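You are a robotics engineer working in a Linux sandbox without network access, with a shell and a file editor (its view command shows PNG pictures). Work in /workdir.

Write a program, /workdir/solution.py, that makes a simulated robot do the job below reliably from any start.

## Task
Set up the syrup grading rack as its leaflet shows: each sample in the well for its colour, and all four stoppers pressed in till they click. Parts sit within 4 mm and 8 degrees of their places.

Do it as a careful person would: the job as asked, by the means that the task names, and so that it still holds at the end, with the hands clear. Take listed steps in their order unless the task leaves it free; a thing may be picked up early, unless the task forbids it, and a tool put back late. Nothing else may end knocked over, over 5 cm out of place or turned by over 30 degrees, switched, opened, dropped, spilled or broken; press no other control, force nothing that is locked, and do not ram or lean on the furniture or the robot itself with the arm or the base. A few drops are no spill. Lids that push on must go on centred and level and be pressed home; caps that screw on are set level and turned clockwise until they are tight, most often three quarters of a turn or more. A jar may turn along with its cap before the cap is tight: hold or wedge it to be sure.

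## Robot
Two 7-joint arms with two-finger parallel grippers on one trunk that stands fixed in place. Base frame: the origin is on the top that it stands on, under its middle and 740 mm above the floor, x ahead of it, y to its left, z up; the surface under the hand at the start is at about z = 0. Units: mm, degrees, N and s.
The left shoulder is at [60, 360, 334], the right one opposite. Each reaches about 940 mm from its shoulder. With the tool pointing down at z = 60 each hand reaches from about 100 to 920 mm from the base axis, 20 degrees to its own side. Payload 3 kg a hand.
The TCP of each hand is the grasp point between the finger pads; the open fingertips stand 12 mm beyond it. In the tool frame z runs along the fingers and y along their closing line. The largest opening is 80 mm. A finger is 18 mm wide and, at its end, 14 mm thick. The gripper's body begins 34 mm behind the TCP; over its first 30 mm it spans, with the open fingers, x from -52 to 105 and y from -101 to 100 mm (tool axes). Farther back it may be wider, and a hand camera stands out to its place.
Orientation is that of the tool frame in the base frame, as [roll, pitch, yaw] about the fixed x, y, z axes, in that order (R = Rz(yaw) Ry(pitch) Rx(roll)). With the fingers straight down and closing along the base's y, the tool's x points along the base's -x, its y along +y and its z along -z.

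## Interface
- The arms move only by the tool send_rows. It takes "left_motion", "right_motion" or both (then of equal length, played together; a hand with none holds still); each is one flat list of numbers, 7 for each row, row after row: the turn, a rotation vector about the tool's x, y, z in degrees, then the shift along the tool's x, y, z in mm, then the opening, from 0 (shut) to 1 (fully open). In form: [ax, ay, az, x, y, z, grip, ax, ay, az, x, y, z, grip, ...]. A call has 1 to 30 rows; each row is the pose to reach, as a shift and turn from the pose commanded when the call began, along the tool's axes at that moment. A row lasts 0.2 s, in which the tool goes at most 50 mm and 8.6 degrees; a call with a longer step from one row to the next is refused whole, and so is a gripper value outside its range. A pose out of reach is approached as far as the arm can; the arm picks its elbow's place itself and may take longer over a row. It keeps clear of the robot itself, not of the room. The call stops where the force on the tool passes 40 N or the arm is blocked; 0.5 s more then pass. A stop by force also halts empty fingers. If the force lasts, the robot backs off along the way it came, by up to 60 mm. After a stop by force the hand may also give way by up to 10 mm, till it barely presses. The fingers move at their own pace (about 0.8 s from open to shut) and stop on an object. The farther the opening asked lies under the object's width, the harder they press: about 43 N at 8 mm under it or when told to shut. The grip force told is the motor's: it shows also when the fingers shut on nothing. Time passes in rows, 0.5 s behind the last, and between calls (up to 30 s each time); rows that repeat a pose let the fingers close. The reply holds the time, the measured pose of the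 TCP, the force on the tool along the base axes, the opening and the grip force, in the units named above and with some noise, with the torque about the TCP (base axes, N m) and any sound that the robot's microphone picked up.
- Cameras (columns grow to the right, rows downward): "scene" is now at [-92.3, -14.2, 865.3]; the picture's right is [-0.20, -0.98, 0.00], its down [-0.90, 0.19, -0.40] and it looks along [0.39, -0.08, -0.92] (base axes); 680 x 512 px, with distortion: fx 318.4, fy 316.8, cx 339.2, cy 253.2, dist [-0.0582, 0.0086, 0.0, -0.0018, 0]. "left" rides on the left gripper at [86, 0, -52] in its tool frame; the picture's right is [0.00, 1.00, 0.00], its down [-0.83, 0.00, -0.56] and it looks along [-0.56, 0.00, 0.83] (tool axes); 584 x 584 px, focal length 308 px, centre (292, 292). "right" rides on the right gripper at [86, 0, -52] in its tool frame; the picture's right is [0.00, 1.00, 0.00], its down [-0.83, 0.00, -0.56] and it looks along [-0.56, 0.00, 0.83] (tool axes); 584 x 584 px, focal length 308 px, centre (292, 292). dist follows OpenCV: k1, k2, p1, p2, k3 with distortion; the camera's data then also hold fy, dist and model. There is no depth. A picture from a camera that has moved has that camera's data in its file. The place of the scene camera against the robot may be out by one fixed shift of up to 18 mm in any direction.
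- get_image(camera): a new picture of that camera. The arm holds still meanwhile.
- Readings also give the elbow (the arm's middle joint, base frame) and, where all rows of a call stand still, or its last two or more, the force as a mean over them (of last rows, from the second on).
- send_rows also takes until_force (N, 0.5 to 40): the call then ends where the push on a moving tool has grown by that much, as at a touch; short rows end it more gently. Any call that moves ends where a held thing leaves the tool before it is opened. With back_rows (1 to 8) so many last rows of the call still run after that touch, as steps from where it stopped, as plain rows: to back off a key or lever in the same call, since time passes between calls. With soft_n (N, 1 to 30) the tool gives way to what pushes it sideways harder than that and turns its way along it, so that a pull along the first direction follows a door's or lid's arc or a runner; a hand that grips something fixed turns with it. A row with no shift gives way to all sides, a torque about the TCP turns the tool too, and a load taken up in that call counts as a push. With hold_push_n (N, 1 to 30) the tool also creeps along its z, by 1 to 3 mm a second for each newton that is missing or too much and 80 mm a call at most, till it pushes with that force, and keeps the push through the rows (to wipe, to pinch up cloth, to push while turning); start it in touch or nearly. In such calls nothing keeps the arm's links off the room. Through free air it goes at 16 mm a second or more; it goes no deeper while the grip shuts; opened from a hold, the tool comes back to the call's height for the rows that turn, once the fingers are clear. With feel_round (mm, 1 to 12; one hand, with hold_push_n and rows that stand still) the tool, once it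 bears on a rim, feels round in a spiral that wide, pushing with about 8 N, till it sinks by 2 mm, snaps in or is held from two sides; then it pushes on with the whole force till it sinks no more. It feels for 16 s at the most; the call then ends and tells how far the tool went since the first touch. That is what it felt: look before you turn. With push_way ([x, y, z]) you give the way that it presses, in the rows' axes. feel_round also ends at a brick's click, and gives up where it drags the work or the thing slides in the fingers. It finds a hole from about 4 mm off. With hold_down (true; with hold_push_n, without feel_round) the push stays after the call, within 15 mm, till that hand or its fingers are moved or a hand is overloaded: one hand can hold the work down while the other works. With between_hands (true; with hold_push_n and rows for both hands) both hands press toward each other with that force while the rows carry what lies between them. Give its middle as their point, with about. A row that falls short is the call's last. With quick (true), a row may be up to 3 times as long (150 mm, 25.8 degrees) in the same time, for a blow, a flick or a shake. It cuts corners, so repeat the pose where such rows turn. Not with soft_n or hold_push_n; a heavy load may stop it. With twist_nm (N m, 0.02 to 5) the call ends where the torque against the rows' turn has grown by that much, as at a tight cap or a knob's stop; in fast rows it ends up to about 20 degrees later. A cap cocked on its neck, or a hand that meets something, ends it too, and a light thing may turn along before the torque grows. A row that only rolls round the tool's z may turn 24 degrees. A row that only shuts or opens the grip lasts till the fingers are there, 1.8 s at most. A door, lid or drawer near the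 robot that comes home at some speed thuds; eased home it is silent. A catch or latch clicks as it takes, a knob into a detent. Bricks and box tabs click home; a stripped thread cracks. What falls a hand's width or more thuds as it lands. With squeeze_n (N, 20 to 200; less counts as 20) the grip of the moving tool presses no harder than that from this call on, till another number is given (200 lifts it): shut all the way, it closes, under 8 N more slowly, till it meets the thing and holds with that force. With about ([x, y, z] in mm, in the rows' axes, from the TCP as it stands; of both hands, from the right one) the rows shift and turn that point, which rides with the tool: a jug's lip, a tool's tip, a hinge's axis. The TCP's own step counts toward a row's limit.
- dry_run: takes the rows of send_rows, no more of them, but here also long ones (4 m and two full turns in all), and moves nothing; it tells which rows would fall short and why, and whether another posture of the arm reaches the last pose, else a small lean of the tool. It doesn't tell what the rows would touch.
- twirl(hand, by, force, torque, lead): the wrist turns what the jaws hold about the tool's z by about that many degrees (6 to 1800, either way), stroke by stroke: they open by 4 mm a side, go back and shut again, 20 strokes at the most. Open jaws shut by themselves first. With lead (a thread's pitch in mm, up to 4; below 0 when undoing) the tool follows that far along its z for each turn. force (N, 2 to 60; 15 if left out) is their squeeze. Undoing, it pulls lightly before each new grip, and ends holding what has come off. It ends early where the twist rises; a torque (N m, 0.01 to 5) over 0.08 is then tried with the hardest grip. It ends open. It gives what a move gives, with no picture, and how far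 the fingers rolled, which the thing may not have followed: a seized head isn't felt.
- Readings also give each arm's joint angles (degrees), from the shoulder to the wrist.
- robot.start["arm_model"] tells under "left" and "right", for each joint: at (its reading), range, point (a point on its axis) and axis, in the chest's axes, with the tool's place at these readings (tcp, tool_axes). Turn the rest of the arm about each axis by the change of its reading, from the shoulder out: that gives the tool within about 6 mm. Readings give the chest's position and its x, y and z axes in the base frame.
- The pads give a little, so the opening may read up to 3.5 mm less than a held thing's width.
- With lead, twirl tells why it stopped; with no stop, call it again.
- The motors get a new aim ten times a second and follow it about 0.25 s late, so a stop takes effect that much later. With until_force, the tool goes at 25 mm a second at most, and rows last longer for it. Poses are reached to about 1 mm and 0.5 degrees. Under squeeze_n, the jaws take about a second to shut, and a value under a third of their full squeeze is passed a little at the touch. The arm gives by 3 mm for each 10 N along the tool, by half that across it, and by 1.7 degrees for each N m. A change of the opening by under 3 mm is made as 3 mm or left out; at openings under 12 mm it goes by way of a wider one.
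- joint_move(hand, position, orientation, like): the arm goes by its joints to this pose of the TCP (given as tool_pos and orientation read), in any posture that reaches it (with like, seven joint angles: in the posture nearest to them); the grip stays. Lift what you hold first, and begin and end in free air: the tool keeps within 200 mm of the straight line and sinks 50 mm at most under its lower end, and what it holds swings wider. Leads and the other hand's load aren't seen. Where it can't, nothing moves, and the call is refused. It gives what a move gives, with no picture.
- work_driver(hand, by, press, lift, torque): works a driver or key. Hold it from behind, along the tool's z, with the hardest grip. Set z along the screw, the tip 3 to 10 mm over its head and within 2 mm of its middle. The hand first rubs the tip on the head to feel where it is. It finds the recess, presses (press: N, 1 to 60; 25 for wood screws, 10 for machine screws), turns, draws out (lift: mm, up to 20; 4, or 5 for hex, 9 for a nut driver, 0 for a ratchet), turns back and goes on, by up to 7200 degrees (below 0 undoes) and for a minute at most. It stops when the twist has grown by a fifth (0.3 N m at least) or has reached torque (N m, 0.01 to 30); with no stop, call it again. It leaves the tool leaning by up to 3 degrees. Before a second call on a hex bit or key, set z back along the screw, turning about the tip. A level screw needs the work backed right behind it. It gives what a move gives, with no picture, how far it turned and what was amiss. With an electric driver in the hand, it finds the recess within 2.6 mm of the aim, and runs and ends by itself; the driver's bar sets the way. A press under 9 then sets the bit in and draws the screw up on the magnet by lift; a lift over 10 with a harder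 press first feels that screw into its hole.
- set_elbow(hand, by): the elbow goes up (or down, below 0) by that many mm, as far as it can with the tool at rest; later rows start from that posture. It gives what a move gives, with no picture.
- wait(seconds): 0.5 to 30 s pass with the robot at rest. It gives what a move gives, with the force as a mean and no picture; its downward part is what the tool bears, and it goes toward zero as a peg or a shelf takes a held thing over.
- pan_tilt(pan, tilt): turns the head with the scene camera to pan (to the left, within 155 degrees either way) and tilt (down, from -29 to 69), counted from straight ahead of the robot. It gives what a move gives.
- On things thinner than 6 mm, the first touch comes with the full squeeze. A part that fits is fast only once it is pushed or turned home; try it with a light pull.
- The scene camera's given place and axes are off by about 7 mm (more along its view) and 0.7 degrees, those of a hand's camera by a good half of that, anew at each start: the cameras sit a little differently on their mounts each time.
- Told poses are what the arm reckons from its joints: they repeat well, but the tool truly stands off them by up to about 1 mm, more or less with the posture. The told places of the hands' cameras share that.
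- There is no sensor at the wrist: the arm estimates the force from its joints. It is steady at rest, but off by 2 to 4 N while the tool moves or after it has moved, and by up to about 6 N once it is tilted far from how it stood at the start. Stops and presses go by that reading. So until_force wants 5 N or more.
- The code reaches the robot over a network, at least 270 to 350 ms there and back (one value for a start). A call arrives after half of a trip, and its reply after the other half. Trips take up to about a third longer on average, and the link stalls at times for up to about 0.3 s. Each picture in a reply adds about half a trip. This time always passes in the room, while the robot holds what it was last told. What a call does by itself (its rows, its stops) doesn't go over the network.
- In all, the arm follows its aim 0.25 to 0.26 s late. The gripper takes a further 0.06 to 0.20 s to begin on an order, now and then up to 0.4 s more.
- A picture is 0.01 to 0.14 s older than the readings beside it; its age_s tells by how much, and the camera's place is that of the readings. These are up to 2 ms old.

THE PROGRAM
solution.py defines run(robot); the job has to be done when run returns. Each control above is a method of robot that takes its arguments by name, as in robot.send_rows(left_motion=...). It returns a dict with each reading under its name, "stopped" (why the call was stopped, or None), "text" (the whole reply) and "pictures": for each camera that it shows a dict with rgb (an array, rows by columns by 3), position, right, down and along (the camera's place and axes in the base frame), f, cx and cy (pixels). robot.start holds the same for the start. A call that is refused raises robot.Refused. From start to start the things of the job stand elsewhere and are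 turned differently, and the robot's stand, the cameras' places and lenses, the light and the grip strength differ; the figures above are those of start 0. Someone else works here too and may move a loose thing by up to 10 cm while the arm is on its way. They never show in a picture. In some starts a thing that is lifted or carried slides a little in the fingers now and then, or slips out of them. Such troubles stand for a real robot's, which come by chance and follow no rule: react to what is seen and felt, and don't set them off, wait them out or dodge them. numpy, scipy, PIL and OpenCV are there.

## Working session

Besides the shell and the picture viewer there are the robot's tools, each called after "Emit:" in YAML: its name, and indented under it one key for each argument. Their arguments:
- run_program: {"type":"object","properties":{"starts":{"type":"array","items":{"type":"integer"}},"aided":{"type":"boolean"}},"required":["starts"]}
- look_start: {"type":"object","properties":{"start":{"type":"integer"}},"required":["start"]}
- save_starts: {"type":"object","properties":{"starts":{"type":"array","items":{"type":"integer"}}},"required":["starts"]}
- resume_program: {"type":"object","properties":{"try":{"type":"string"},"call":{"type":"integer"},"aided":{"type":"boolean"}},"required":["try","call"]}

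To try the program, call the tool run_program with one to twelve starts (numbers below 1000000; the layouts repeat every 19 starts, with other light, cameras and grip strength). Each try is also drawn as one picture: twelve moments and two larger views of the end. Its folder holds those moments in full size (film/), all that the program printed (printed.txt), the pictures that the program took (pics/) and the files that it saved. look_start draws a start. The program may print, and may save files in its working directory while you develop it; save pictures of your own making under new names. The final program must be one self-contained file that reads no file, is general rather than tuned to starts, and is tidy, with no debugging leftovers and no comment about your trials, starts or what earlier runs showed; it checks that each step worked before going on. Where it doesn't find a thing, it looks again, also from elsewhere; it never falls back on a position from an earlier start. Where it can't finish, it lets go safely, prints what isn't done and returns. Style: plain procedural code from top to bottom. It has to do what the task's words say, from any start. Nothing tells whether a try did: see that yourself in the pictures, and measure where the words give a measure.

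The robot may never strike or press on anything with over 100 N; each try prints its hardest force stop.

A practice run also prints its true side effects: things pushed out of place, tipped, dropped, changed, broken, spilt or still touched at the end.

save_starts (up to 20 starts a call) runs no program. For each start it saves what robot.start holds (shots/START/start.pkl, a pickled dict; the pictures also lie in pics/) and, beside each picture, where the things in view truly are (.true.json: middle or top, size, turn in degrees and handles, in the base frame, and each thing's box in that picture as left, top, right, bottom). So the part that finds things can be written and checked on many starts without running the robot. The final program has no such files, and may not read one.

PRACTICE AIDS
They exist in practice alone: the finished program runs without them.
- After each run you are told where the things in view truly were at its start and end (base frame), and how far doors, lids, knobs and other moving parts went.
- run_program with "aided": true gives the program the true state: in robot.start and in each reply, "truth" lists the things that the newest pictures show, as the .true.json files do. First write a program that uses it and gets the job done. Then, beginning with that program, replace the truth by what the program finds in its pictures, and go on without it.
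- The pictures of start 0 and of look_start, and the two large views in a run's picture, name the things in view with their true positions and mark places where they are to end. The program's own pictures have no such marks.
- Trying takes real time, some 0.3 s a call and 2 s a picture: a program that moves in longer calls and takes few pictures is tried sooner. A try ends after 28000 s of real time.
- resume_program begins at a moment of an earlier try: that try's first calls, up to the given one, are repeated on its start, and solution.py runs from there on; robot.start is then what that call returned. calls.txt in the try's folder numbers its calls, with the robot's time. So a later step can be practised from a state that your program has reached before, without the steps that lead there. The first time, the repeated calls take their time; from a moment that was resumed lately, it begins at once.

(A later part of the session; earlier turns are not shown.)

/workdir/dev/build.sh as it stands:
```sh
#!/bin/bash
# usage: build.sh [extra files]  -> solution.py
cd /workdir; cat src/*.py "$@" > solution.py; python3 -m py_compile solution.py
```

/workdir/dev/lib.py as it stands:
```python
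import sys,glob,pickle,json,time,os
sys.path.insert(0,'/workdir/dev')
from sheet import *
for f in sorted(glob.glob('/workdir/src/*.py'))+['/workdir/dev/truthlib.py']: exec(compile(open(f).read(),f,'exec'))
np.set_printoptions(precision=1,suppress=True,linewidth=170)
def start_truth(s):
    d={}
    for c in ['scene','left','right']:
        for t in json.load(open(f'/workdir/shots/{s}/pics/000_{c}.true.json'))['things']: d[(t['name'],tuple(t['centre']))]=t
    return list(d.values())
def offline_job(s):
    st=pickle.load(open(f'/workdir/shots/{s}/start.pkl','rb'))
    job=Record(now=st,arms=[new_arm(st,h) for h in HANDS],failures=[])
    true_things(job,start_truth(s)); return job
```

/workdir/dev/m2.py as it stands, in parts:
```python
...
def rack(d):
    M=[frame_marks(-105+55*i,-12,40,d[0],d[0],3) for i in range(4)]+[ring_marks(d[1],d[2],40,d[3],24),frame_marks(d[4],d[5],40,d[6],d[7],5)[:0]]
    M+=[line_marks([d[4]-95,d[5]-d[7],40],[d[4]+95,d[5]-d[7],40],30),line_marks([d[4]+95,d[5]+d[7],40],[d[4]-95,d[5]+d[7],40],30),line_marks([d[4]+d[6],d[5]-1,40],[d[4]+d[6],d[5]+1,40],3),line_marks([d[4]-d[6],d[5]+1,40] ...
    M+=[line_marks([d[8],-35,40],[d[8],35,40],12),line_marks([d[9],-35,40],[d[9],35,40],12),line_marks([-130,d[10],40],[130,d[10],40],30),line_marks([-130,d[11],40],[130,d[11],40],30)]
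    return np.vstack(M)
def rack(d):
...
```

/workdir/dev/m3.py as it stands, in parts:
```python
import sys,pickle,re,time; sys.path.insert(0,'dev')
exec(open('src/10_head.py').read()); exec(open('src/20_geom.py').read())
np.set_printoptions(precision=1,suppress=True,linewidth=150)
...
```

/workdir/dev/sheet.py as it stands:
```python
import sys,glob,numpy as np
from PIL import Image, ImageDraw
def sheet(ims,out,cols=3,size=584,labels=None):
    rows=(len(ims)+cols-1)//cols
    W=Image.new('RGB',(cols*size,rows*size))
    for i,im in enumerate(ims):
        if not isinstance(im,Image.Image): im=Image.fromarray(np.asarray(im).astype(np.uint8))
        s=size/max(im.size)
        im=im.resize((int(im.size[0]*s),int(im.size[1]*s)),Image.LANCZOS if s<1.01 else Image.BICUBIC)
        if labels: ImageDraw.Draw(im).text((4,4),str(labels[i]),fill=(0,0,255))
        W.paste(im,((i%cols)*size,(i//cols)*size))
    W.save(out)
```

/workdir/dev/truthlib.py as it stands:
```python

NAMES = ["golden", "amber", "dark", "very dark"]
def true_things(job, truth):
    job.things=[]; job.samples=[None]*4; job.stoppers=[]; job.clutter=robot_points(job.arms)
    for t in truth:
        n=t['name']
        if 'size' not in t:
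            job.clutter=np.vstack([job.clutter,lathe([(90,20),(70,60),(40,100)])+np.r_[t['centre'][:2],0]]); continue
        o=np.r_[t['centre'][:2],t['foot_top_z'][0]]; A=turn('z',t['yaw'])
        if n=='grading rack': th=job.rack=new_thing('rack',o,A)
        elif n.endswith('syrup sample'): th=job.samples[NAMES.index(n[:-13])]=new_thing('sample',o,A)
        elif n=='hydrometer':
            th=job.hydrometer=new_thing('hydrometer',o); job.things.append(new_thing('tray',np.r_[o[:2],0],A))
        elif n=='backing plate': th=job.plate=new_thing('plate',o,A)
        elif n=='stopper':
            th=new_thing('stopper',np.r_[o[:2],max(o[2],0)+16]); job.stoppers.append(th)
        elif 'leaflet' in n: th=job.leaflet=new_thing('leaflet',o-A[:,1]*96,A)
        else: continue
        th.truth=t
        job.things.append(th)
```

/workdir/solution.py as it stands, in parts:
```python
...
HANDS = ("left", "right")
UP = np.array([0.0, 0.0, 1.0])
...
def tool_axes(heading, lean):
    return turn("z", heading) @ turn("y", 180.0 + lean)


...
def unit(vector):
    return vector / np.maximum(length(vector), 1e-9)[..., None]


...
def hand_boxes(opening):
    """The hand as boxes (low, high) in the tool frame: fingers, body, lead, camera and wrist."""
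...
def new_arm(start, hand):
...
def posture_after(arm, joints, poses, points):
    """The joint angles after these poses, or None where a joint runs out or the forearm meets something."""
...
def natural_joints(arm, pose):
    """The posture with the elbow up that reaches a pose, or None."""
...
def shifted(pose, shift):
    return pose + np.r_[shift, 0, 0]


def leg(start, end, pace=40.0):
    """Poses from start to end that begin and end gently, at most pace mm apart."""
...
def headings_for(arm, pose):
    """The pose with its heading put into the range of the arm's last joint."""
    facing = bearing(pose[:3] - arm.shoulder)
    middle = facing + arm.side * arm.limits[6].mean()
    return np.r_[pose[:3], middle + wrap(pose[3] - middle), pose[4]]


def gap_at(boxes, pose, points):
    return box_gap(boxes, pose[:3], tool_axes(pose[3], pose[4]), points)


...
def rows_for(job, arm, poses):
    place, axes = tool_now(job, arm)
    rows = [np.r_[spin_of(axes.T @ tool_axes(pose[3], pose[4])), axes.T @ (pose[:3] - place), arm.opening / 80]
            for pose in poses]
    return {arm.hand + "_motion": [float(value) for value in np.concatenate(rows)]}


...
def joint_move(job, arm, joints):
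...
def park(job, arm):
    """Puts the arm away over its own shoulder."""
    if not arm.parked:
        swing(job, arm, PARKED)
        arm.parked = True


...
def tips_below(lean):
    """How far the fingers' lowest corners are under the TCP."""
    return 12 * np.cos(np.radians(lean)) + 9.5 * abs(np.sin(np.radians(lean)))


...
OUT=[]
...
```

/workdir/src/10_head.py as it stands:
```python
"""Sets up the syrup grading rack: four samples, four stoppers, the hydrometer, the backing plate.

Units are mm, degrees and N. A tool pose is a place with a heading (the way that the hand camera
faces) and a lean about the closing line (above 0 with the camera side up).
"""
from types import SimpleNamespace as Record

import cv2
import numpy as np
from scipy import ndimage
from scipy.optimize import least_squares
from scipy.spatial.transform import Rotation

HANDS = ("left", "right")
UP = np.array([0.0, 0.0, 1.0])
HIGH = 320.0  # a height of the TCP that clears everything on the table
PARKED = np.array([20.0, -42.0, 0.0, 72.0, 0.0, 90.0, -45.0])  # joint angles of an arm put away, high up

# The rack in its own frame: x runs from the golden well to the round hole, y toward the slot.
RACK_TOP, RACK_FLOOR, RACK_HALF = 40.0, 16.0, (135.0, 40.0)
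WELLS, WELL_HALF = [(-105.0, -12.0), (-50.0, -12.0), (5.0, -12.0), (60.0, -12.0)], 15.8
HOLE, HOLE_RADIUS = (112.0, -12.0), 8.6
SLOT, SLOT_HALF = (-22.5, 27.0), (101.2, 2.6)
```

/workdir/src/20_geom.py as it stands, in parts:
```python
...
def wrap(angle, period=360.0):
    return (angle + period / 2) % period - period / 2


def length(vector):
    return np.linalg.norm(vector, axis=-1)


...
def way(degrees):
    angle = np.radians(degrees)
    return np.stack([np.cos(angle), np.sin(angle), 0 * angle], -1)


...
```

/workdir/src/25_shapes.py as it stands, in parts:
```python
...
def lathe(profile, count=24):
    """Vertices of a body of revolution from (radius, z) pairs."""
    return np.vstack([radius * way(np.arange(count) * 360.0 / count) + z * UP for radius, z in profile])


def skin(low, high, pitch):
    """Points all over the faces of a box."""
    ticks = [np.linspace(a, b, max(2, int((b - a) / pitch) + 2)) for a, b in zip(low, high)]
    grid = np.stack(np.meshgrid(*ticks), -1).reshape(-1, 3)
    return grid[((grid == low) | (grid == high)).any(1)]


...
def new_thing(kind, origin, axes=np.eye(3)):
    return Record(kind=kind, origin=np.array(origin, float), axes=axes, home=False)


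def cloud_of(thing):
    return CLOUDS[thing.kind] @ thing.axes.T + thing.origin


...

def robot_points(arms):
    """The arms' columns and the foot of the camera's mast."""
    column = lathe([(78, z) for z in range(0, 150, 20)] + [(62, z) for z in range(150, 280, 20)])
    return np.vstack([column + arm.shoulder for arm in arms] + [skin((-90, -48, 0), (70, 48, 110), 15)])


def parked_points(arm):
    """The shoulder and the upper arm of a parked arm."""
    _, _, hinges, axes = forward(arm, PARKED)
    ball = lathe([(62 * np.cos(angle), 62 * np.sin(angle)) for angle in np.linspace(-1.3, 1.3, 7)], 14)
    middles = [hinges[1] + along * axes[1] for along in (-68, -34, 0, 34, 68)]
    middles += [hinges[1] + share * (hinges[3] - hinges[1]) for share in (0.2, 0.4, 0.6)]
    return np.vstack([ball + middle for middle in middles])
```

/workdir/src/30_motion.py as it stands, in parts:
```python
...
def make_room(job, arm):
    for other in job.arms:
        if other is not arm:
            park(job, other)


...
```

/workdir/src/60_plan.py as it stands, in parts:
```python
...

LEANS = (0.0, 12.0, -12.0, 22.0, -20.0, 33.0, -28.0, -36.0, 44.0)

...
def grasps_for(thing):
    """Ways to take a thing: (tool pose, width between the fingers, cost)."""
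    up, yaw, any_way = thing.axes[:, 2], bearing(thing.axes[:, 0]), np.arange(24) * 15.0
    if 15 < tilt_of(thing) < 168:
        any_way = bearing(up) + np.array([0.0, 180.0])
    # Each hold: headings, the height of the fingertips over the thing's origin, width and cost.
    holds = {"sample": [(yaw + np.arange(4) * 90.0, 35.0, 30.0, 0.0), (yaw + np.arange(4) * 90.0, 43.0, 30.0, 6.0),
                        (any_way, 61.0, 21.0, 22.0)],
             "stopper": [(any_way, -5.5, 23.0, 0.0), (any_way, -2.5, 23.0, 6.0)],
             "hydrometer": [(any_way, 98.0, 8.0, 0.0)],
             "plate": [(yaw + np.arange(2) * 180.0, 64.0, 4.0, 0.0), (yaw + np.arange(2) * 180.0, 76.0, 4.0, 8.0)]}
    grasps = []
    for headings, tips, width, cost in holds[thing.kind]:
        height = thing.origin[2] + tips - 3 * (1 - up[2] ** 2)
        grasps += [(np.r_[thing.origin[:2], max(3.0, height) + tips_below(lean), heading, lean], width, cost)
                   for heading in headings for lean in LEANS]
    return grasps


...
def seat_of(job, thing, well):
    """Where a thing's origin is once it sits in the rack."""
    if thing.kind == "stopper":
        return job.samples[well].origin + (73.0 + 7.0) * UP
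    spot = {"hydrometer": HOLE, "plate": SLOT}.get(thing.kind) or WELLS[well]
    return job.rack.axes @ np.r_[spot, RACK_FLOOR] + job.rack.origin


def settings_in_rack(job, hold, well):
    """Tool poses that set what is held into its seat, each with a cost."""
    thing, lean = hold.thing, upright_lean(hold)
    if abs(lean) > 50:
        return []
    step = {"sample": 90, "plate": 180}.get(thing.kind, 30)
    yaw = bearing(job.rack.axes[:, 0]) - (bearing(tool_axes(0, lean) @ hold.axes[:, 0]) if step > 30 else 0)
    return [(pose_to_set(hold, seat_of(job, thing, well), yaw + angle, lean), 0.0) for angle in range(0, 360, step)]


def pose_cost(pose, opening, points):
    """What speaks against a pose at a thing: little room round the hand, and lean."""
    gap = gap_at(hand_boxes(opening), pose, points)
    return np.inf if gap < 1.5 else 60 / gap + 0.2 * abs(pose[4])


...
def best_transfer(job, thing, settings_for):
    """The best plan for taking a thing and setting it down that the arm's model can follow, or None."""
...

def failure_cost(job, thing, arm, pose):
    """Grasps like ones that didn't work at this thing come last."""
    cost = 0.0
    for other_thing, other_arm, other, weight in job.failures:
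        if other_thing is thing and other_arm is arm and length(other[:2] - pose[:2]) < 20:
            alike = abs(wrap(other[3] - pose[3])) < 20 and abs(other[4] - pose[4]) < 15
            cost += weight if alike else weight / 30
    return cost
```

Emit:
run_program:
  starts: [0]
  aided: true

```text
start 0: the program ran to its end; ended at 463 s after 238 calls; force stops 0; side effects: none; picture: runs/011_start0/film.png
truly, at the start (base frame, mm): grading rack middle [356.0, -76.0, 20.0], turned -85.0 degrees; golden syrup sample middle [389.0, 161.0, 43.0], turned -129.0 degrees; amber syrup sample middle [117.0, 190.0, 37.0], turned -129.0 degrees; dark syrup sample middle [342.0, 262.0, 43.0], turned -13.0 degrees; very dark syrup sample middle [283.0, 163.0, 43.0], turned -95.0 degrees; hydrometer middle [349.0, -365.0, 72.0], turned -93.0 degrees; backing plate middle [414.0, -369.0, 51.0], turned -93.0 degrees; stopper middle [231.0, -210.0, 12.0], turned -139.0 degrees; stopper middle [199.0, -292.0, 12.0], turned 153.0 degrees; stopper middle [296.0, -416.0, 18.0], turned 41.0 degrees; syrup grading leaflet middle [590.0, -174.0, 133.0], turned -89.0 degrees; stopper tray middle [346.0, -365.0, 15.0], turned -93.0 degrees; sample tray middle [331.0, 187.0, 6.0], turned -86.0 degrees
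truly, at the end (base frame, mm): grading rack middle [356.0, -76.0, 20.0], turned -85.0 degrees; golden syrup sample middle [335.0, 27.0, 53.0], turned -85.0 degrees; amber syrup sample middle [339.0, -27.0, 53.0], turned -175.0 degrees; dark syrup sample middle [343.0, -81.0, 53.0], turned 6.0 degrees; very dark syrup sample middle [349.0, -137.0, 53.0], turned -84.0 degrees; hydrometer middle [354.0, -189.0, 82.0], turned -89.0 degrees; backing plate middle [378.0, -51.0, 61.0], turned -85.0 degrees; stopper middle [335.0, 27.0, 91.0], turned -134.0 degrees; stopper middle [339.0, -27.0, 91.0], turned 155.0 degrees; stopper middle [174.0, -360.0, 12.0], turned 87.0 degrees; stopper middle [349.0, -137.0, 91.0], turned 48.0 degrees
feel sample [-0.3  0.5 -0. ] [-0.5  0.4  0.5]
feel sample [-0.4  0.7 -0. ] [-1.8  1.7  0.2]
dry no stopper left [ 199.  -292.    22.5 -150.     0. ]
dry no stopper left [ 199.  -292.    22.5 -180.     0. ]
dry no stopper left [ 174. -360.   25. -165.  -20.]
dry no stopper left [ 174. -360.   25. -165.  -20.]
dry no stopper left [ 174. -360.   25. -165.  -20.]
dry no stopper left [ 174. -360.   25. -165.  -20.]
SLID plate [  0.8   0.5 -12.5] 1
feel plate [ 0.8 -0.7 -0. ] [-6.2 -1.2 12. ]
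```

```bash
cd /workdir; cut -c1-190 runs/011_start0/out.txt | grep -v "shut\|lift d"
```

```text
sample 0 right [389. 161.  53. 141.   0.] [334.9  27.6  63.  185.   -0. ] 61.5
  over off[ 0.5 -1.2  0. ] inhand (array([ 0.2,  0.5, -0.2]), 0)
  in d[-0.3 -1.1 -0.   0.2  0.1] F[-1.7, 0.9, 0.2] w29.9 stopped in row 12 (right hand): F
sample 1 right [117.  190.   48.7 141.  -12. ] [339.7 -27.2  64.7  95.  -12. ] 94.7
  over off[-0.3  0.5 -0. ] inhand (array([-0.1,  1.3, -0.3]), 0)
  in d[ 0.2  0.8 23.1  0.3 -0.2] F[0.7, 1.1, 0.8] w29.6 stopped in row 5 (right hand): F
  feel d[-0.5  0.4  0.5  0.4 -0.1] F[0.1, 1.4, -0.8] w29.6 the right tool went since the first touch: [-0.4, -0.3, -22.3] stopped in row 3 (right hand): it sank and bears again, or is held f
sample 2 right [342. 262.  53.  77.   0.] [344.5 -82.   63.   95.   -0. ] 131.9
  over off[-0.4  0.7 -0. ] inhand (array([ 0.2, -0.5,  0.3]), 1)
  in d[ 0.6  1.  22.9  0.   0. ] F[-0.7, 0.3, -1.3] w29.9 stopped in row 6 (right hand): F
  feel d[-1.8  1.7  0.2  0.5  1.1] F[-1.3, -1.5, 4.8] w29.9 the right tool went since the first touch: [-1.8, 0.7, 0.1] stopped in row 3 (right hand): it sank and bears again, or is held fro
sample 3 right [283. 163.  53.  85.   0.] [ 349.3 -136.8   63.    95.    -0. ] 179.7
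  over off[ 1.1 -0.7 -0. ] inhand (array([ 0.2,  0.1, -0.6]), 1)
  in d[ 0.5 -0.2  0.8  0.   0.1] F[0.7, 0.6, -1.9] w29.9 stopped in row 12 (right hand): F
stopper 0 left [ 231.  -210.    22.5  -30.     0. ] [334.9  27.6 102.5 -25.   -0. ] 214.3
  over off[-0.8 -0.7 -0. ] inhand (array([0.6, 0.1, 0.8]), 0)
  in d[-1.  -1.  -0.1  0.1 -0.1] F[-1.2, 0.7, 3.1] w21.4 stopped in row 8 (left hand): F
  press d[-0.3 -1.2 -1.6  0.1 -0.3] F[-4.5, 6.7, 23.9] w21.4 heard: snap
stopper 1 left [ 199.  -292.    22.5 -150.     0. ] [ 339.7  -27.2  102.5 -145.    -0. ] 254.8
stopper 1 left [ 199.  -292.    22.5 -180.     0. ] [ 339.7  -27.2  102.5 -175.    -0. ] 262.7
stopper 1 left [ 199. -292.   25. -180.  -20.] [ 339.7  -27.2  105.  -175.   -20. ] 266.6
  over off[-0.5  1.9  0. ] inhand (array([-1.1, -0.1, -0.7]), 0)
  in d[-0.7  1.   0.7  0.3  0.1] F[-0.8, 2.2, 3.8] w21.4 stopped in row 8 (left hand): F
  press d[ 0.5  0.1 -1.9  0.2  0.3] F[-4.8, 1.2, 24.8] w21.8 heard: snap
stopper 2 left [ 174. -360.   25. -165.  -20.] [ 344.5  -82.   105.  -175.   -20. ] 298.6
stopper 2 left [ 174. -360.   25. -165.  -20.] [ 344.5  -82.   105.  -175.   -20. ] 304.7
stopper 2 left [ 174. -360.   25. -165.  -20.] [ 344.5  -82.   105.  -175.   -20. ] 307.4
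stopper 2 left [ 174. -360.   25. -165.  -20.] [ 344.5  -82.   105.  -175.   -20. ] 310.1
stopper 3 left [ 296. -416.   34.  -30.  -20.] [ 349.3 -136.8  108.   -25.   -20. ] 312.7
  over off[-0.6  0.7 -0. ] inhand (array([ 0.7,  0.7, -0.9]), 1)
  in d[ 0.2  0.   1.3  0.2 -0.1] F[-0.4, -0.3, 3.4] w21.1 stopped in row 8 (left hand): F
  press d[ 0.4 -0.6 -0.3  0.2 -0.5] F[-1.2, 3.5, 27.8] w21.1 heard: snap
hydrometer 0 left [ 349. -365.  116.  -90.    0.] [ 353.8 -188.6  126.   -85.    -0. ] 353.4
  over off[ 0.6 -1.1  0. ] inhand (array([-0.1, -0.5, -0.5]), 0)
  in d[ 0.3 -1.5  0.1  0.1  0.3] F[-0.7, 2.8, 2.6] w7.1 stopped in row 12 (left hand): F
plate 0 right [ 414. -369.   82.   87.    0.] [380.9 -51.2  92.   95.   -0. ] 385.5
  over off[ 0.8 -0.7 -0. ] inhand (array([  0.8,   0.5, -12.5]), 1)
  in d[ 0.4 -0.2 13.   0.2  0. ] F[-2.4, -0.5, 0.9] w3.4 stopped in row 9 (right hand): F
  feel d[-6.2 -1.2 12.  -1.1  2.5] F[6.9, 2.4, 4.9] w3.7 the right tool went since the first touch: [-6.6, -0.7, -0.7]
  in2 d[-4.5 -0.8 12.2 -0.6  2.6] F[4.1, 1.5, -1.3] w3.7 stopped in row 3 (right hand): F
```

View /workdir/runs/011_start0/film.png

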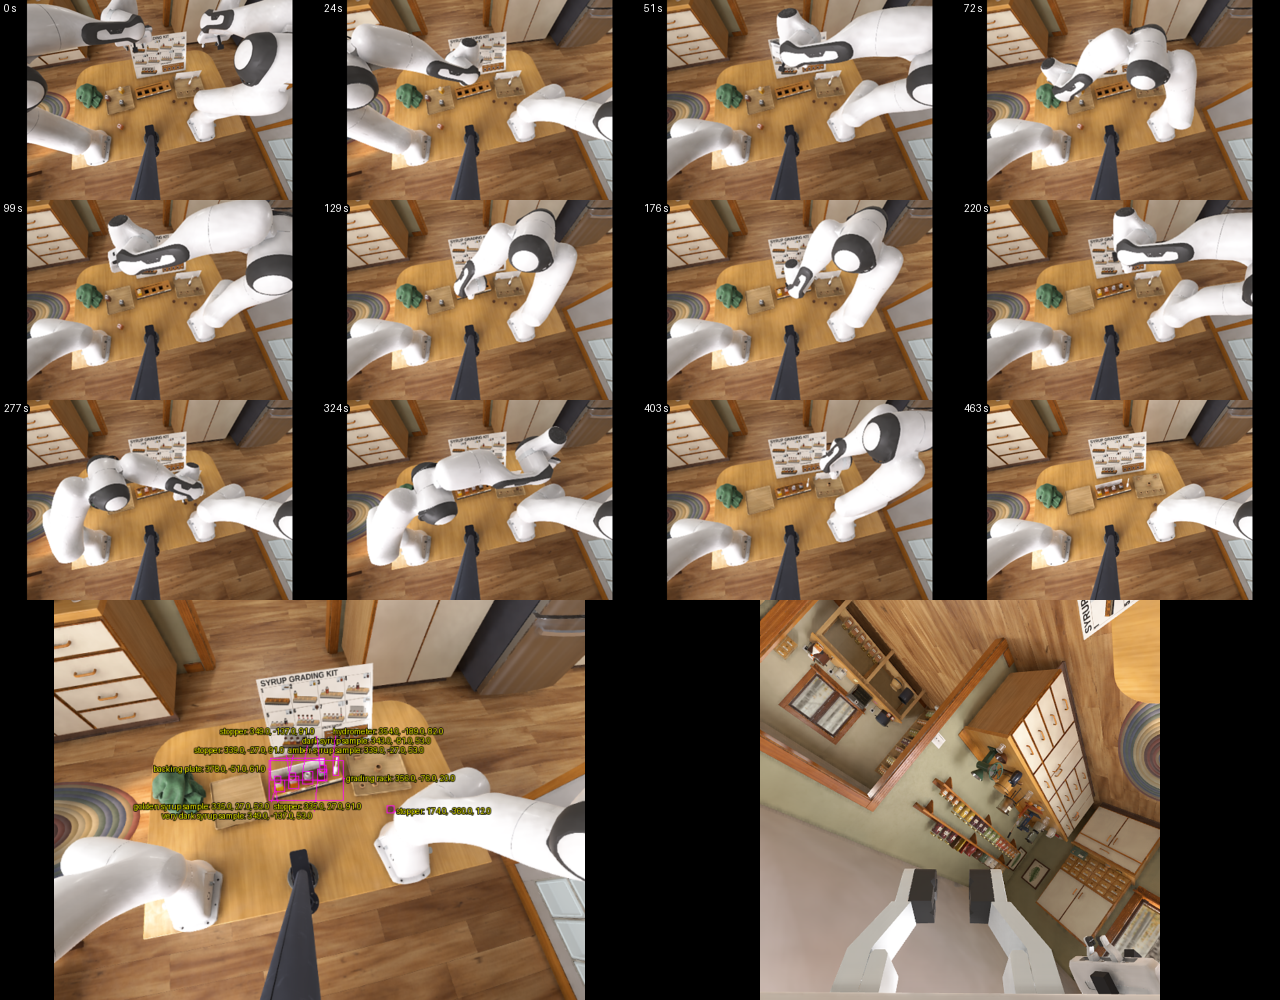

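```bash
cd /workdir; cat > dev/x_test4.py <<'E'

import pickle, re
def run(robot):
    np.set_printoptions(precision=0, suppress=True, linewidth=150)
    job = Record(robot=robot, now=robot.start, arms=[new_arm(robot.start, h) for h in HANDS], failures=[], truth=list(robot.start['truth']))
    true_things(job,job.truth)
    for a in job.arms: park(job,a)
    arm=job.arms[0]; arm.opening=34.; OUT=[]
    for spot in ([174,-360],[155,-410],[181,-407]):
      for base,heads in ((-150,range(-240,-59,15)),(-330,range(-420,-239,15))):
        for h in heads:
            leans=(-15,-22,-28,-33) if base==-150 else (35,45,52,58)
            for lean in leans:
                pose=headings_for(arm,np.r_[spot,10.5+tips_below(lean),h,lean])
                if gap_at(hand_boxes(34.),pose,job.clutter)<3: continue
                j=natural_joints(arm,pose)
                if j is None: continue
                back=-tool_axes(pose[3],pose[4])[:,2]
                stage=shifted(pose,60*back+60*unit(np.r_[pose[:2]-[60,-360],0])+200*UP)
                js=posture_after(arm,j,leg(pose,stage),np.zeros((0,3)))
                if js is None: OUT.append((spot,h,lean,'nostage',j)); continue
                try: joint_move(job,arm,js)
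                except Setback as e: OUT.append((spot,h,lean,'nomove',j)); continue
                path=[shifted(stage,-100*UP),shifted(stage,-190*UP)]+[shifted(pose,d*back) for d in np.arange(60,-1,-3.)]
                txt=robot.dry_run(**rows_for(job,arm,path))['text']
                m=re.search(r'row (\d+)',txt[txt.index('fall short'):]) if 'fall short' in txt else None
                OUT.append((spot,h,lean,'ok' if m is None else 60-3*(int(m.group(1))-3),j,txt))
    pickle.dump(OUT,open('out.pkl','wb'))
E
dev/build.sh dev/truthlib.py dev/x_test4.py; python3 - <<'E'
import re
s=open('/workdir/solution.py').read()
E
```

```text
(no output)
```

Emit:
run_program:
  starts: [9]
  aided: true

```text
start 9: the program ran to its end; ended at 59 s after 46 calls; force stops 0; side effects: none; picture: runs/012_start9/film.png
truly, at the start (base frame, mm): grading rack middle [385.0, 37.0, 20.0], turned -93.0 degrees; golden syrup sample middle [339.0, 298.0, 43.0], turned 28.0 degrees; amber syrup sample middle [258.0, 333.0, 43.0], turned -163.0 degrees; dark syrup sample middle [341.0, 367.0, 43.0], turned -24.0 degrees; very dark syrup sample middle [328.0, 241.0, 43.0], turned -18.0 degrees; hydrometer middle [356.0, -254.0, 72.0], turned -82.0 degrees; backing plate middle [420.0, -245.0, 51.0], turned -82.0 degrees; stopper middle [278.0, -65.0, 12.0], turned 127.0 degrees; stopper middle [166.0, -246.0, 12.0], turned -48.0 degrees; stopper middle [295.0, -263.0, 18.0], turned 121.0 degrees; stopper middle [199.0, -298.0, 12.0], turned -80.0 degrees; syrup grading leaflet middle [591.0, 44.0, 133.0], turned -92.0 degrees; stopper tray middle [353.0, -255.0, 15.0], turned -82.0 degrees
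truly, at the end (base frame, mm): grading rack middle [385.0, 37.0, 20.0], turned -93.0 degrees; golden syrup sample middle [339.0, 298.0, 43.0], turned 28.0 degrees; amber syrup sample middle [258.0, 333.0, 43.0], turned -163.0 degrees; dark syrup sample middle [341.0, 367.0, 43.0], turned -24.0 degrees; very dark syrup sample middle [328.0, 241.0, 43.0], turned -18.0 degrees; hydrometer middle [356.0, -254.0, 72.0], turned -82.0 degrees; backing plate middle [420.0, -245.0, 51.0], turned -82.0 degrees; stopper middle [278.0, -65.0, 12.0], turned 127.0 degrees; stopper middle [166.0, -246.0, 12.0], turned -48.0 degrees; stopper middle [295.0, -263.0, 18.0], turned 121.0 degrees; stopper middle [199.0, -298.0, 12.0], turned -80.0 degrees; stopper tray middle [353.0, -255.0, 15.0], turned -82.0 degrees
```

```bash
cd /workdir/dev; cat > t.py <<'E'
from lib import *
O=pickle.load(open('../runs/012_start9/out.pkl','rb'))
for o in O: print(o[:4],o[4].round(), o[5][o[5].find('('):][:70] if len(o)>5 else '')
job=offline_job(9); arm=job.arms[0]
for spot in ([174,-360],[155,-410]):
  for h,leans in [(h,(-15,-22,-28,-33)) for h in range(-240,-59,15)]+[(h,(35,45,52,58)) for h in range(-420,-239,15)]:
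    r=[]
    for lean in leans:
        pose=headings_for(arm,np.r_[spot,10.5+tips_below(lean),h,lean])
        r.append(f"{gap_at(hand_boxes(34.),pose,job.clutter):5.0f}{'J' if natural_joints(arm,pose) is not None else '-'}")
    if any(float(x[:-1])>0 for x in r): print(spot,h,*r)
E
python3 t.py
```

```text
([174, -360], -210, -22, 'nostage') [  74.   69.    6.   52.   11.   74. -138.] 
([174, -360], -195, -22, 'nostage') [  72.   64.    8.   62.   14.   65. -126.] 
([174, -360], -195, -28, 'nostage') [  70.   68.    9.   56.   16.   72. -128.] 
([174, -360], -195, -33, 'nostage') [  69.   72.   10.   49.   18.   78. -128.] 
([174, -360], -180, -22, 48) [  70.   60.    9.   71.   16.   56. -115.] (row 7: the arm would meet the other arm; short by 4.0 mm and 0.0 degr
([174, -360], -180, -28, 24) [  68.   62.   11.   68.   20.   60. -118.] (row 15: the arm would meet the robot's body; short by 4.0 mm and 0.0 
([174, -360], -180, -33, 9) [  66.   65.   13.   65.   23.   63. -120.] (row 20: the arm would meet the robot's body; short by 4.0 mm and 0.0 
([174, -360], -165, -22, 54) [  69.   57.   11.   78.   18.   46. -103.] (row 5: the arm would meet the robot's body; short by 6.0 mm and 0.0 d
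([174, -360], -165, -28, 30) [  66.   59.   14.   77.   22.   48. -107.] (row 13: the arm would meet the robot's body; short by 5.0 mm and 0.0 
([174, -360], -165, -33, 15) [  64.   60.   16.   76.   26.   50. -111.] (row 18: the arm would meet the robot's body; short by 4.0 mm and 0.0 
([174, -360], -150, -22, 60) [ 68.  55.  13.  84.  19.  37. -90.] (row 3: the arm would meet the robot's body; short by 5.0 mm and 0.0 d
([174, -360], -150, -28, 39) [ 64.  56.  16.  85.  24.  36. -96.] (row 10: the arm would meet the robot's body; short by 5.0 mm and 0.0 
([174, -360], -150, -33, 30) [  61.   57.   19.   85.   28.   36. -101.] (row 13: the arm would meet the robot's body; short by 5.0 mm and 0.0 
([174, -360], -135, -28, 60) [ 63.  54.  19.  91.  23.  25. -83.] (row 3: the arm would meet the robot's body; short by 8.0 mm and 0.0 d
([174, -360], -135, -33, 57) [ 59.  55.  23.  92.  28.  23. -90.] (row 4: the arm would meet the robot's body; short by 4.0 mm and 0.0 d
([174, -360], -360, 52, 'nostage') [61. 76. 17. 48. 31. 80. 56.] 
([174, -360], -345, 52, 9) [56. 66. 21. 70. 38. 60. 58.] (row 20: the arm would meet the robot's body; short by 5.0 mm and 0.0 
([174, -360], -345, 58, 'ok') [55. 69. 23. 68. 41. 64. 56.] h
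([174, -360], -330, 58, 21) [49. 64. 30. 82. 47. 45. 56.] (row 16: the arm would meet the robot's body; short by 4.0 mm and 0.0 
([174, -360], -315, 52, 42) [44. 63. 39. 92. 46. 22. 63.] (row 9: the arm would meet the robot's body; short by 4.0 mm and 0.0 d
([174, -360], -315, 58, 39) [41. 66. 43. 91. 51. 23. 55.] (row 10: the arm would meet the robot's body; short by 4.0 mm and 0.0 
([181, -407], -180, -15, 'nostage') [  75.   72.    6.   49.   10.   63. -108.] 
([181, -407], -180, -22, 'nostage') [  73.   76.    9.   42.   14.   69. -111.] 
([181, -407], -165, -15, 'nostage') [ 74.  68.   7.  58.  11.  55. -94.] 
([181, -407], -165, -22, 'nostage') [ 71.  68.  10.  57.  15.  56. -99.] 
([181, -407], -165, -28, 'nostage') [  69.   70.   12.   56.   19.   57. -103.] 
([181, -407], -165, -33, 'nostage') [  67.   71.   14.   55.   23.   59. -106.] 
([181, -407], -150, -28, 42) [ 67.  65.  14.  68.  21.  44. -92.] (row 9: the arm would meet the robot's body; short by 6.0 mm and 0.0 d
([181, -407], -150, -33, 39) [ 65.  65.  17.  68.  25.  43. -96.] (row 10: the arm would meet the robot's body; short by 5.0 mm and 0.0 
([181, -407], -345, 35, 'nostage') [66. 72. 15. 54. 24. 60. 73.] 
([181, -407], -345, 45, 'nostage') [63. 76. 19. 50. 30. 65. 68.] 
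([181, -407], -345, 52, 'nostage') [61. 80. 21. 45. 33. 69. 66.] 
([181, -407], -330, 35, 36) [64. 65. 18. 68. 26. 43. 82.] (row 11: the arm would meet the robot's body; short by 3.0 mm and 0.0 
([181, -407], -330, 45, 30) [59. 68. 23. 68. 34. 45. 73.] (row 13: the arm would meet the robot's body; short by 4.0 mm and 0.0 
([181, -407], -330, 52, 27) [56. 70. 26. 67. 38. 47. 67.] (row 14: the arm would meet the robot's body; short by 6.0 mm and 0.0 
([181, -407], -330, 58, 24) [54. 72. 29. 66. 42. 50. 63.] (row 15: the arm would meet the robot's body; short by 4.0 mm and 0.0 
[174, -360] -225   -10J    -2J     5-     7-
[174, -360] -210     1J     4J    10-    10-
[174, -360] -195     0J     7J    13J    17J
[174, -360] -180     1J     8J    14J    19J
[174, -360] -165     0J     7J    13J    17J
[174, -360] -150     1J     4J    10J    10J
[174, -360] -135   -10J    -1J     5J     7J
[174, -360] -405    -4-     0-     9-    10-
[174, -360] -390    -9-     1-     2-    12-
[174, -360] -375    -8J    -5-     5-    18-
[174, -360] -360   -15J    -4J     6J    19-
[174, -360] -345    -8J    -4J     5J    18J
[174, -360] -330    -9J     1J     2J    12J
[174, -360] -315    -4J     0J     8J    10J
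[155, -410] -240    -1-     1-     3-     5-
[155, -410] -225    -5-     0-     6-    10-
[155, -410] -210    -5-     2-     8-    12-
[155, -410] -195    -5-     2-     8-    12-
[155, -410] -180    -6J     1J     6-     5-
[155, -410] -165   -12J    -3J     2J     2J
[155, -410] -420   -15-    -4-     1-     6-
[155, -410] -405   -10-    -5-    -1-    10-
[155, -410] -390   -13-    -8-     0-    12-
[155, -410] -375   -14-    -8-     1-    12-
[155, -410] -360   -12-    -6-    -1-     7-
[155, -410] -345   -12J    -1J     1J     2J
```

```bash
cd /workdir; cat > dev/x_test4.py <<'E'

import pickle, re
def run(robot):
    np.set_printoptions(precision=0, suppress=True, linewidth=150)
    job = Record(robot=robot, now=robot.start, arms=[new_arm(robot.start, h) for h in HANDS], failures=[], truth=list(robot.start['truth']))
    true_things(job,job.truth)
    for a in job.arms: park(job,a)
    OUT=[]; C=np.array([60,-360,0.])
    for arm,azs in ((job.arms[1],(45,15,0,-15,-28,-50)),(job.arms[0],(75,45,15))):
      make_room(job,arm); arm.opening=34.
      for az in azs:
        for lean in (58,45,30,-22,-33):
            h=az if lean>0 else az+180
            at=lambda r,z: headings_for(arm,np.r_[C+r*way(az)+z*UP,h,lean])
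            js=natural_joints(arm,at(250,260))
            if js is None: OUT.append((arm.hand,az,lean,'nostage')); continue
            try: joint_move(job,arm,js)
            except Setback as e: OUT.append((arm.hand,az,lean,'nomove')); continue
            res=[]
            for z in (25,70):
                path=[at(250,140),at(220,z),at(180,z)]+[at(r,z) for r in np.arange(160,80,-3.)]
                txt=robot.dry_run(**rows_for(job,arm,path))['text']
                m=re.search(r'row (\d+)',txt[txt.index('fall short'):]) if 'fall short' in txt else None
                res.append('ok' if m is None else (160-3*(int(m.group(1))-4),txt[txt.index('('):].split(':')[1].split(';')[0][-16:]))
            OUT.append((arm.hand,az,lean,*res))
    pickle.dump(OUT,open('out.pkl','wb'))
E
dev/build.sh dev/truthlib.py dev/x_test4.py
```

```text
(no output)
```

Emit:
run_program:
  starts: [9]
  aided: true

```text
start 9: the program ran to its end; ended at 163 s after 130 calls; force stops 0; side effects: none; picture: runs/013_start9/film.png
truly, at the start (base frame, mm): grading rack middle [385.0, 37.0, 20.0], turned -93.0 degrees; golden syrup sample middle [339.0, 298.0, 43.0], turned 28.0 degrees; amber syrup sample middle [258.0, 333.0, 43.0], turned -163.0 degrees; dark syrup sample middle [341.0, 367.0, 43.0], turned -24.0 degrees; very dark syrup sample middle [328.0, 241.0, 43.0], turned -18.0 degrees; hydrometer middle [356.0, -254.0, 72.0], turned -82.0 degrees; backing plate middle [420.0, -245.0, 51.0], turned -82.0 degrees; stopper middle [278.0, -65.0, 12.0], turned 127.0 degrees; stopper middle [166.0, -246.0, 12.0], turned -48.0 degrees; stopper middle [295.0, -263.0, 18.0], turned 121.0 degrees; stopper middle [199.0, -298.0, 12.0], turned -80.0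 degrees; syrup grading leaflet middle [591.0, 44.0, 133.0], turned -92.0 degrees; stopper tray middle [353.0, -255.0, 15.0], turned -82.0 degrees
truly, at the end (base frame, mm): grading rack middle [385.0, 37.0, 20.0], turned -93.0 degrees; golden syrup sample middle [339.0, 298.0, 43.0], turned 28.0 degrees; amber syrup sample middle [258.0, 333.0, 43.0], turned -163.0 degrees; dark syrup sample middle [341.0, 367.0, 43.0], turned -24.0 degrees; very dark syrup sample middle [328.0, 241.0, 43.0], turned -18.0 degrees; hydrometer middle [356.0, -254.0, 72.0], turned -82.0 degrees; backing plate middle [420.0, -245.0, 51.0], turned -82.0 degrees; stopper middle [278.0, -65.0, 12.0], turned 127.0 degrees; stopper middle [166.0, -246.0, 12.0], turned -48.0 degrees; stopper middle [295.0, -263.0, 18.0], turned 121.0 degrees; stopper middle [199.0, -298.0, 12.0], turned -80.0 degrees; stopper tray middle [353.0, -255.0, 15.0], turned -82.0 degrees
```

```bash
cd /workdir; python3 -c "
import pickle,glob
for o in pickle.load(open(sorted(glob.glob('runs/*_start9/out.pkl'))[-1],'rb')): print(*o)"
```

```text
right 45 58 (109, "the robot's body") (106, "the robot's body")
right 45 45 (133, "the robot's body") (106, "the robot's body")
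right 45 30 (160, 'at the shoulder)') (133, 'at the shoulder)')
right 45 -22 (163, 'at the shoulder)') (163, 'at the shoulder)')
right 45 -33 (136, 'at the shoulder)') (151, 'at the shoulder)')
right 15 58 (109, "the robot's body") (109, "the robot's body")
right 15 45 (133, "the robot's body") (109, "the robot's body")
right 15 30 (160, 'at the shoulder)') (133, 'at the shoulder)')
right 15 -22 (163, 'at the shoulder)') (163, 'at the shoulder)')
right 15 -33 (136, 'at the shoulder)') (151, 'at the shoulder)')
right 0 58 (109, "the robot's body") (109, "the robot's body")
right 0 45 (130, "the robot's body") (109, "the robot's body")
right 0 30 (160, 'at the shoulder)') (142, "the robot's body")
right 0 -22 (163, 'at the shoulder)') (163, 'at the shoulder)')
right 0 -33 (133, 'at the shoulder)') (151, 'at the shoulder)')
right -15 58 (106, "the robot's body") (106, "the robot's body")
right -15 45 (130, "the robot's body") (106, "the robot's body")
right -15 30 (160, 'at the shoulder)') (136, "the robot's body")
right -15 -22 (163, 'at the shoulder)') (163, 'at the shoulder)')
right -15 -33 (136, 'at the shoulder)') (151, 'at the shoulder)')
right -28 58 (103, "the robot's body") (103, "the robot's body")
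right -28 45 (127, "the robot's body") (103, "the robot's body")
right -28 30 (160, 'at the shoulder)') (130, 'at the shoulder)')
right -28 -22 (163, 'at the shoulder)') (163, 'at the shoulder)')
right -28 -33 (136, 'at the shoulder)') (151, 'at the shoulder)')
right -50 58 (100, "the robot's body") (100, "the robot's body")
right -50 45 (124, "the robot's body") (100, "the robot's body")
right -50 30 (151, "the robot's body") (133, 'at the shoulder)')
right -50 -22 (163, 'at the shoulder)') (163, 'at the shoulder)')
right -50 -33 (136, 'at the shoulder)') (151, 'at the shoulder)')
left 75 58 nostage
left 75 45 nostage
left 75 30 nostage
left 75 -22 (133, "the robot's body") (133, "the robot's body")
left 75 -33 (121, "the robot's body") (121, "the robot's body")
left 45 58 (112, "the robot's body") (109, "the robot's body")
left 45 45 (133, "the robot's body") (109, "the robot's body")
left 45 30 (160, "the robot's body") (124, 'et the other arm')
left 45 -22 (133, "the robot's body") (133, "the robot's body")
left 45 -33 (121, "the robot's body") (121, "the robot's body")
left 15 58 (109, "the robot's body") (106, "the robot's body")
left 15 45 (133, "the robot's body") (109, "the robot's body")
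left 15 30 (160, "the robot's body") (124, 'et the other arm')
left 15 -22 (130, "the robot's body") (130, "the robot's body")
left 15 -33 (118, "the robot's body") (118, "the robot's body")
```

```bash
cd /workdir; python3 - <<'E'
s=open('src/25_shapes.py').read()
old=s[s.index("def robot_points"):s.index("def parked_points")]
new='''def robot_points(arms):
    """The arms' feet with the margin that the robot keeps from them, their columns, and the foot of the mast."""
    foot, column = lathe([(84, z) for z in range(0, 140, 12)], 48), lathe([(66, z) for z in range(150, 280, 20)])
    return np.vstack([foot + arm.shoulder + [9, -4 * arm.side, 0] for arm in arms]
                     + [column + arm.shoulder for arm in arms] + [skin((-90, -60, 0), (80, 60, 120), 15)])


'''
s=s.replace(old,new)
open('src/25_shapes.py','w').write(s)
s=open('src/60_plan.py').read()
s=s.replace("LEANS = (0.0, 12.0, -12.0, 22.0, -20.0, 33.0, -28.0, -36.0, 44.0)","LEANS = (0.0, 12.0, -12.0, 22.0, -20.0, 33.0, -28.0, -33.0, 44.0, 51.0, 57.0)")
old=s[s.index("        grasps += [(np.r_[thing.origin[:2]"):s.index("    return grasps")]
new='''        for heading, lean in product(headings, LEANS):
            spot = thing.origin + 7 * np.sin(np.radians(lean)) * way(heading)
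            grasps.append((np.r_[spot[:2], max(3.0, height) + tips_below(lean), heading, lean], width, cost))
'''
s=s.replace(old,new)
s=s.replace("if abs(lean) > 50:","if abs(lean) > 60:")
s=s.replace("0.2 * abs(pose[4])","0.2 * abs(pose[4]) + 0.004 * pose[4] ** 2")
old=s[s.index("def failure_cost"):]
new='''def failure_cost(job, thing, arm, pose):
    """Grasps like ones that didn't work at this thing come last."""
    cost = 0.0
    for other_thing, other_arm, other, weight in job.failures:
        if other_thing is thing and other_arm is arm and length(other[:2] - pose[:2]) < 20:
            apart = np.hypot(wrap(other[3] - pose[3]) / 20, (other[4] - pose[4]) / 8)
            cost += weight / (1 + 8 * apart ** 2)
    return cost
'''
s=s.replace(old,new)
open('src/60_plan.py','w').write(s)
s=open('src/10_head.py').read()
s=s.replace("from types import","from itertools import product\nfrom types import")
open('src/10_head.py','w').write(s)
E
cd dev; cat > t.py <<'E'
from lib import *
for s in range(19):
    T=start_truth(s)
    print(s,[(t['centre'][:2],t['tilt']) if t['tilt'] else t['centre'][:2] for t in T if t['name']=='stopper'],[t['centre'][:2] for t in T if t['name']=='hydrometer'])
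def test(s,spots):
    job=offline_job(s); job.things=[t for t in job.things if t.kind!='stopper' or min(length(t.origin[:2]-np.array(spots)[:,:2]))>5]
    new=[new_thing('stopper',p) for p in spots]; job.things+=new
    for i,x in enumerate(job.samples): x.origin=seat_of(job,x,i); x.axes=job.rack.axes
    for th in new:
        p=best_transfer(job,th,lambda h:settings_in_rack(job,h,1))
        print(s,th.origin,None if p is None else (p.arm.hand,p.grasp,p.setting,round(p.cost),p.joints))
test(0,[[174,-360,16]]); test(16,[[155,-410,16]]); test(12,[[247,-443,22],[181,-407,16]]); test(18,[[258,-443,22]])
E
OMP_NUM_THREADS=1 python3 t.py
```

```text
0 [[231.0, -210.0], [199.0, -292.0], [296.0, -416.0]] [[349.0, -365.0]]
1 [[339.0, -32.0], [291.0, -156.0], [132.0, -199.0], [170.0, -130.0]] [[338.0, -135.0]]
2 [[301.0, -18.0], [267.0, -204.0], [128.0, -221.0], [167.0, -114.0]] [[333.0, -150.0]]
3 [[321.0, -129.0], [209.0, -247.0], [257.0, -225.0], [197.0, -187.0]] [[345.0, -215.0]]
4 [[277.0, -27.0], [152.0, -238.0], [205.0, -227.0], [200.0, -275.0]] [[333.0, -200.0]]
5 [[317.0, -168.0], ([202.0, -237.0], 59), [172.0, -286.0], [240.0, -271.0]] [[331.0, -253.0]]
6 [[312.0, -88.0], [148.0, -220.0], [293.0, -137.0], [207.0, -170.0]] [[333.0, -150.0]]
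7 [[333.0, -412.0], [299.0, -467.0], [163.0, -480.0], [244.0, -513.0]] [[335.0, -469.0]]
8 [[245.0, -82.0], [285.0, -248.0], [164.0, -253.0], [244.0, -317.0]] [[333.0, -250.0]]
9 [[278.0, -65.0], [166.0, -246.0], [295.0, -263.0], [199.0, -298.0]] [[356.0, -254.0]]
10 [[342.0, -72.0], [270.0, -124.0], [255.0, -200.0], [146.0, -235.0]] [[333.0, -150.0]]
11 [[305.0, -126.0], [171.0, -192.0], [239.0, -144.0], [113.0, -194.0]] [[335.0, -173.0]]
12 [[331.0, -369.0], [247.0, -443.0], [297.0, -495.0]] [[333.0, -450.0]]
13 [[239.0, -13.0], [188.0, -267.0], [250.0, -126.0], ([209.0, -187.0], 90)] [[333.0, -150.0]]
14 [[315.0, -185.0], ([190.0, -190.0], 147), [270.0, -276.0], [164.0, -188.0]] [[333.0, -250.0]]
15 [[222.0, -191.0], [178.0, -303.0], [257.0, -343.0]] [[333.0, -350.0]]
16 [([471.0, -341.0], 139), [275.0, -417.0]] [[339.0, -441.0]]
17 [[281.0, 25.0], [193.0, -229.0], [120.0, -216.0], [299.0, -132.0]] [[348.0, -175.0]]
18 [[288.0, -289.0], [287.0, -387.0]] [[333.0, -450.0]]
0 [ 174. -360.   16.] None
16 [ 155. -410.   16.] ('right', array([ 159.2, -414.2,   25. ,  -45. ,   57. ]), array([ 355.2, -104. ,  105. ,  -53. ,   57. ]), 86, array([-36. ,  20.5,  -0.7, 164.5,   9. ,  52.1,  -1.2]))
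12 [ 247. -443.   22.] ('right', array([ 247. , -448.4,   31.4,  -90. ,   51. ]), array([ 375.2, -191.9,  105.4,  -52. ,   51. ]), 70, array([-49.4,  17.3,   2.6, 161. ,  41.7,  51.8,   2.3]))
12 [ 181. -407.   16.] ('left', array([ 184.2, -406.1,   25.6, -165. ,  -28. ]), array([ 375.1, -187.1,  105.6, -172. ,  -28. ]), 42, array([  68.5,   69.6,   12.5,   56.1,   19.5,   57.3, -103. ]))
18 [ 258. -443.   22.] ('left', array([ 257. , -442. ,   33.2, -225. ,   12. ]), array([ 378. , -120.8,  107.2, -208. ,   12. ]), 45, array([  78.8,   75.5,   -3.3,   43.3,   -4.3,   51.2, -144.4]))
```

```bash
cd /workdir/dev; cat > t.py <<'E'
from lib import *
job=offline_job(0); job.things=[t for t in job.things if t.kind!='stopper']
th=new_thing('stopper',[174,-360,16]); job.things.append(th)
for pose,width,extra in grasps_for(th):
    b=hand_boxes(width+9)
    g0=gap_at(b,pose,job.clutter)
    if g0<0: continue
    gs={t.kind:round(gap_at(b,pose,cloud_of(t)),1) for t in job.things if t is not th and gap_at(b,pose,cloud_of(t))<8}
    print(pose,extra,round(g0,1),gs,[a.hand for a in job.arms if natural_joints(a,pose) is not None])
E
OMP_NUM_THREADS=1 python3 t.py
```

```text
[ 179.4 -360.    25.4    0.    51. ] 0.0 1.4 {'tray': np.float64(3.3), 'hydrometer': np.float64(-28.5)} ['left', 'right']
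[ 179.9 -360.    25.     0.    57. ] 0.0 12.2 {'tray': np.float64(-1.8), 'hydrometer': np.float64(-44.6)} ['right']
[ 179.3 -358.6   25.4   15.    51. ] 0.0 0.1 {'tray': np.float64(2.5), 'hydrometer': np.float64(0.3)} ['left', 'right']
[ 179.7 -358.5   25.    15.    57. ] 0.0 7.4 {'tray': np.float64(-3.4), 'hydrometer': np.float64(0.3)} ['left', 'right']
[ 179.1 -357.1   25.    30.    57. ] 0.0 2.9 {'tray': np.float64(-2.0), 'hydrometer': np.float64(-1.5)} ['left', 'right']
[ 177.3 -361.9   25.7  150.   -33. ] 0.0 1.2 {'tray': np.float64(-5.5)} []
[ 177.7 -361.    25.7  165.   -33. ] 0.0 4.7 {'tray': np.float64(-3.9)} ['left']
[ 177.3 -360.    25.6  180.   -28. ] 0.0 1.4 {'tray': np.float64(3.1)} ['left']
[ 177.8 -360.    25.7  180.   -33. ] 0.0 6.5 {'tray': np.float64(-2.9)} ['left']
[ 177.7 -359.    25.7  195.   -33. ] 0.0 4.1 {'tray': np.float64(-4.7)} ['left']
[ 177.3 -358.1   25.7  210.   -33. ] 0.0 2.0 {'tray': np.float64(-2.2)} ['left']
[ 179.1 -362.9   25.   330.    57. ] 0.0 3.2 {'tray': np.float64(-3.4), 'hydrometer': np.float64(1.6)} ['right']
[ 179.7 -361.5   25.   345.    57. ] 0.0 9.3 {'tray': np.float64(-3.6), 'hydrometer': np.float64(-9.4)} ['right']
[ 179.4 -360.    28.4    0.    51. ] 6.0 3.3 {'tray': np.float64(5.9), 'hydrometer': np.float64(-26.2)} ['left', 'right']
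[ 179.9 -360.    28.     0.    57. ] 6.0 13.5 {'tray': np.float64(-0.4), 'hydrometer': np.float64(-45.0)} ['right']
[ 179.3 -358.6   28.4   15.    51. ] 6.0 2.0 {'tray': np.float64(5.5), 'hydrometer': np.float64(0.3)} ['left', 'right']
[ 179.7 -358.5   28.    15.    57. ] 6.0 8.8 {'tray': np.float64(-1.6), 'hydrometer': np.float64(0.3)} ['left', 'right']
[ 179.1 -357.1   28.    30.    57. ] 6.0 3.5 {'tray': np.float64(-0.7), 'hydrometer': np.float64(-2.2)} ['left', 'right']
[ 177.3 -361.9   28.7  150.   -33. ] 6.0 1.0 {'tray': np.float64(-3.0)} []
[ 177.7 -361.    28.7  165.   -33. ] 6.0 4.9 {'tray': np.float64(-2.8)} ['left']
[ 177.3 -360.    28.6  180.   -28. ] 6.0 0.0 {'tray': np.float64(5.8)} ['left']
[ 177.8 -360.    28.7  180.   -33. ] 6.0 6.7 {'tray': np.float64(-2.9)} ['left']
[ 177.7 -359.    28.7  195.   -33. ] 6.0 4.3 {'tray': np.float64(-2.2)} ['left']
[ 177.3 -358.1   28.7  210.   -33. ] 6.0 0.6 {'tray': np.float64(-0.6)} ['left']
[ 179.1 -362.9   28.   330.    57. ] 6.0 4.9 {'tray': np.float64(-1.0), 'hydrometer': np.float64(1.5)} ['right']
[ 179.3 -361.4   28.4  345.    51. ] 6.0 1.9 {'tray': np.float64(5.5), 'hydrometer': np.float64(-9.4)} ['right']
[ 179.7 -361.5   28.   345.    57. ] 6.0 10.5 {'tray': np.float64(-1.5), 'hydrometer': np.float64(-9.4)} ['right']
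```

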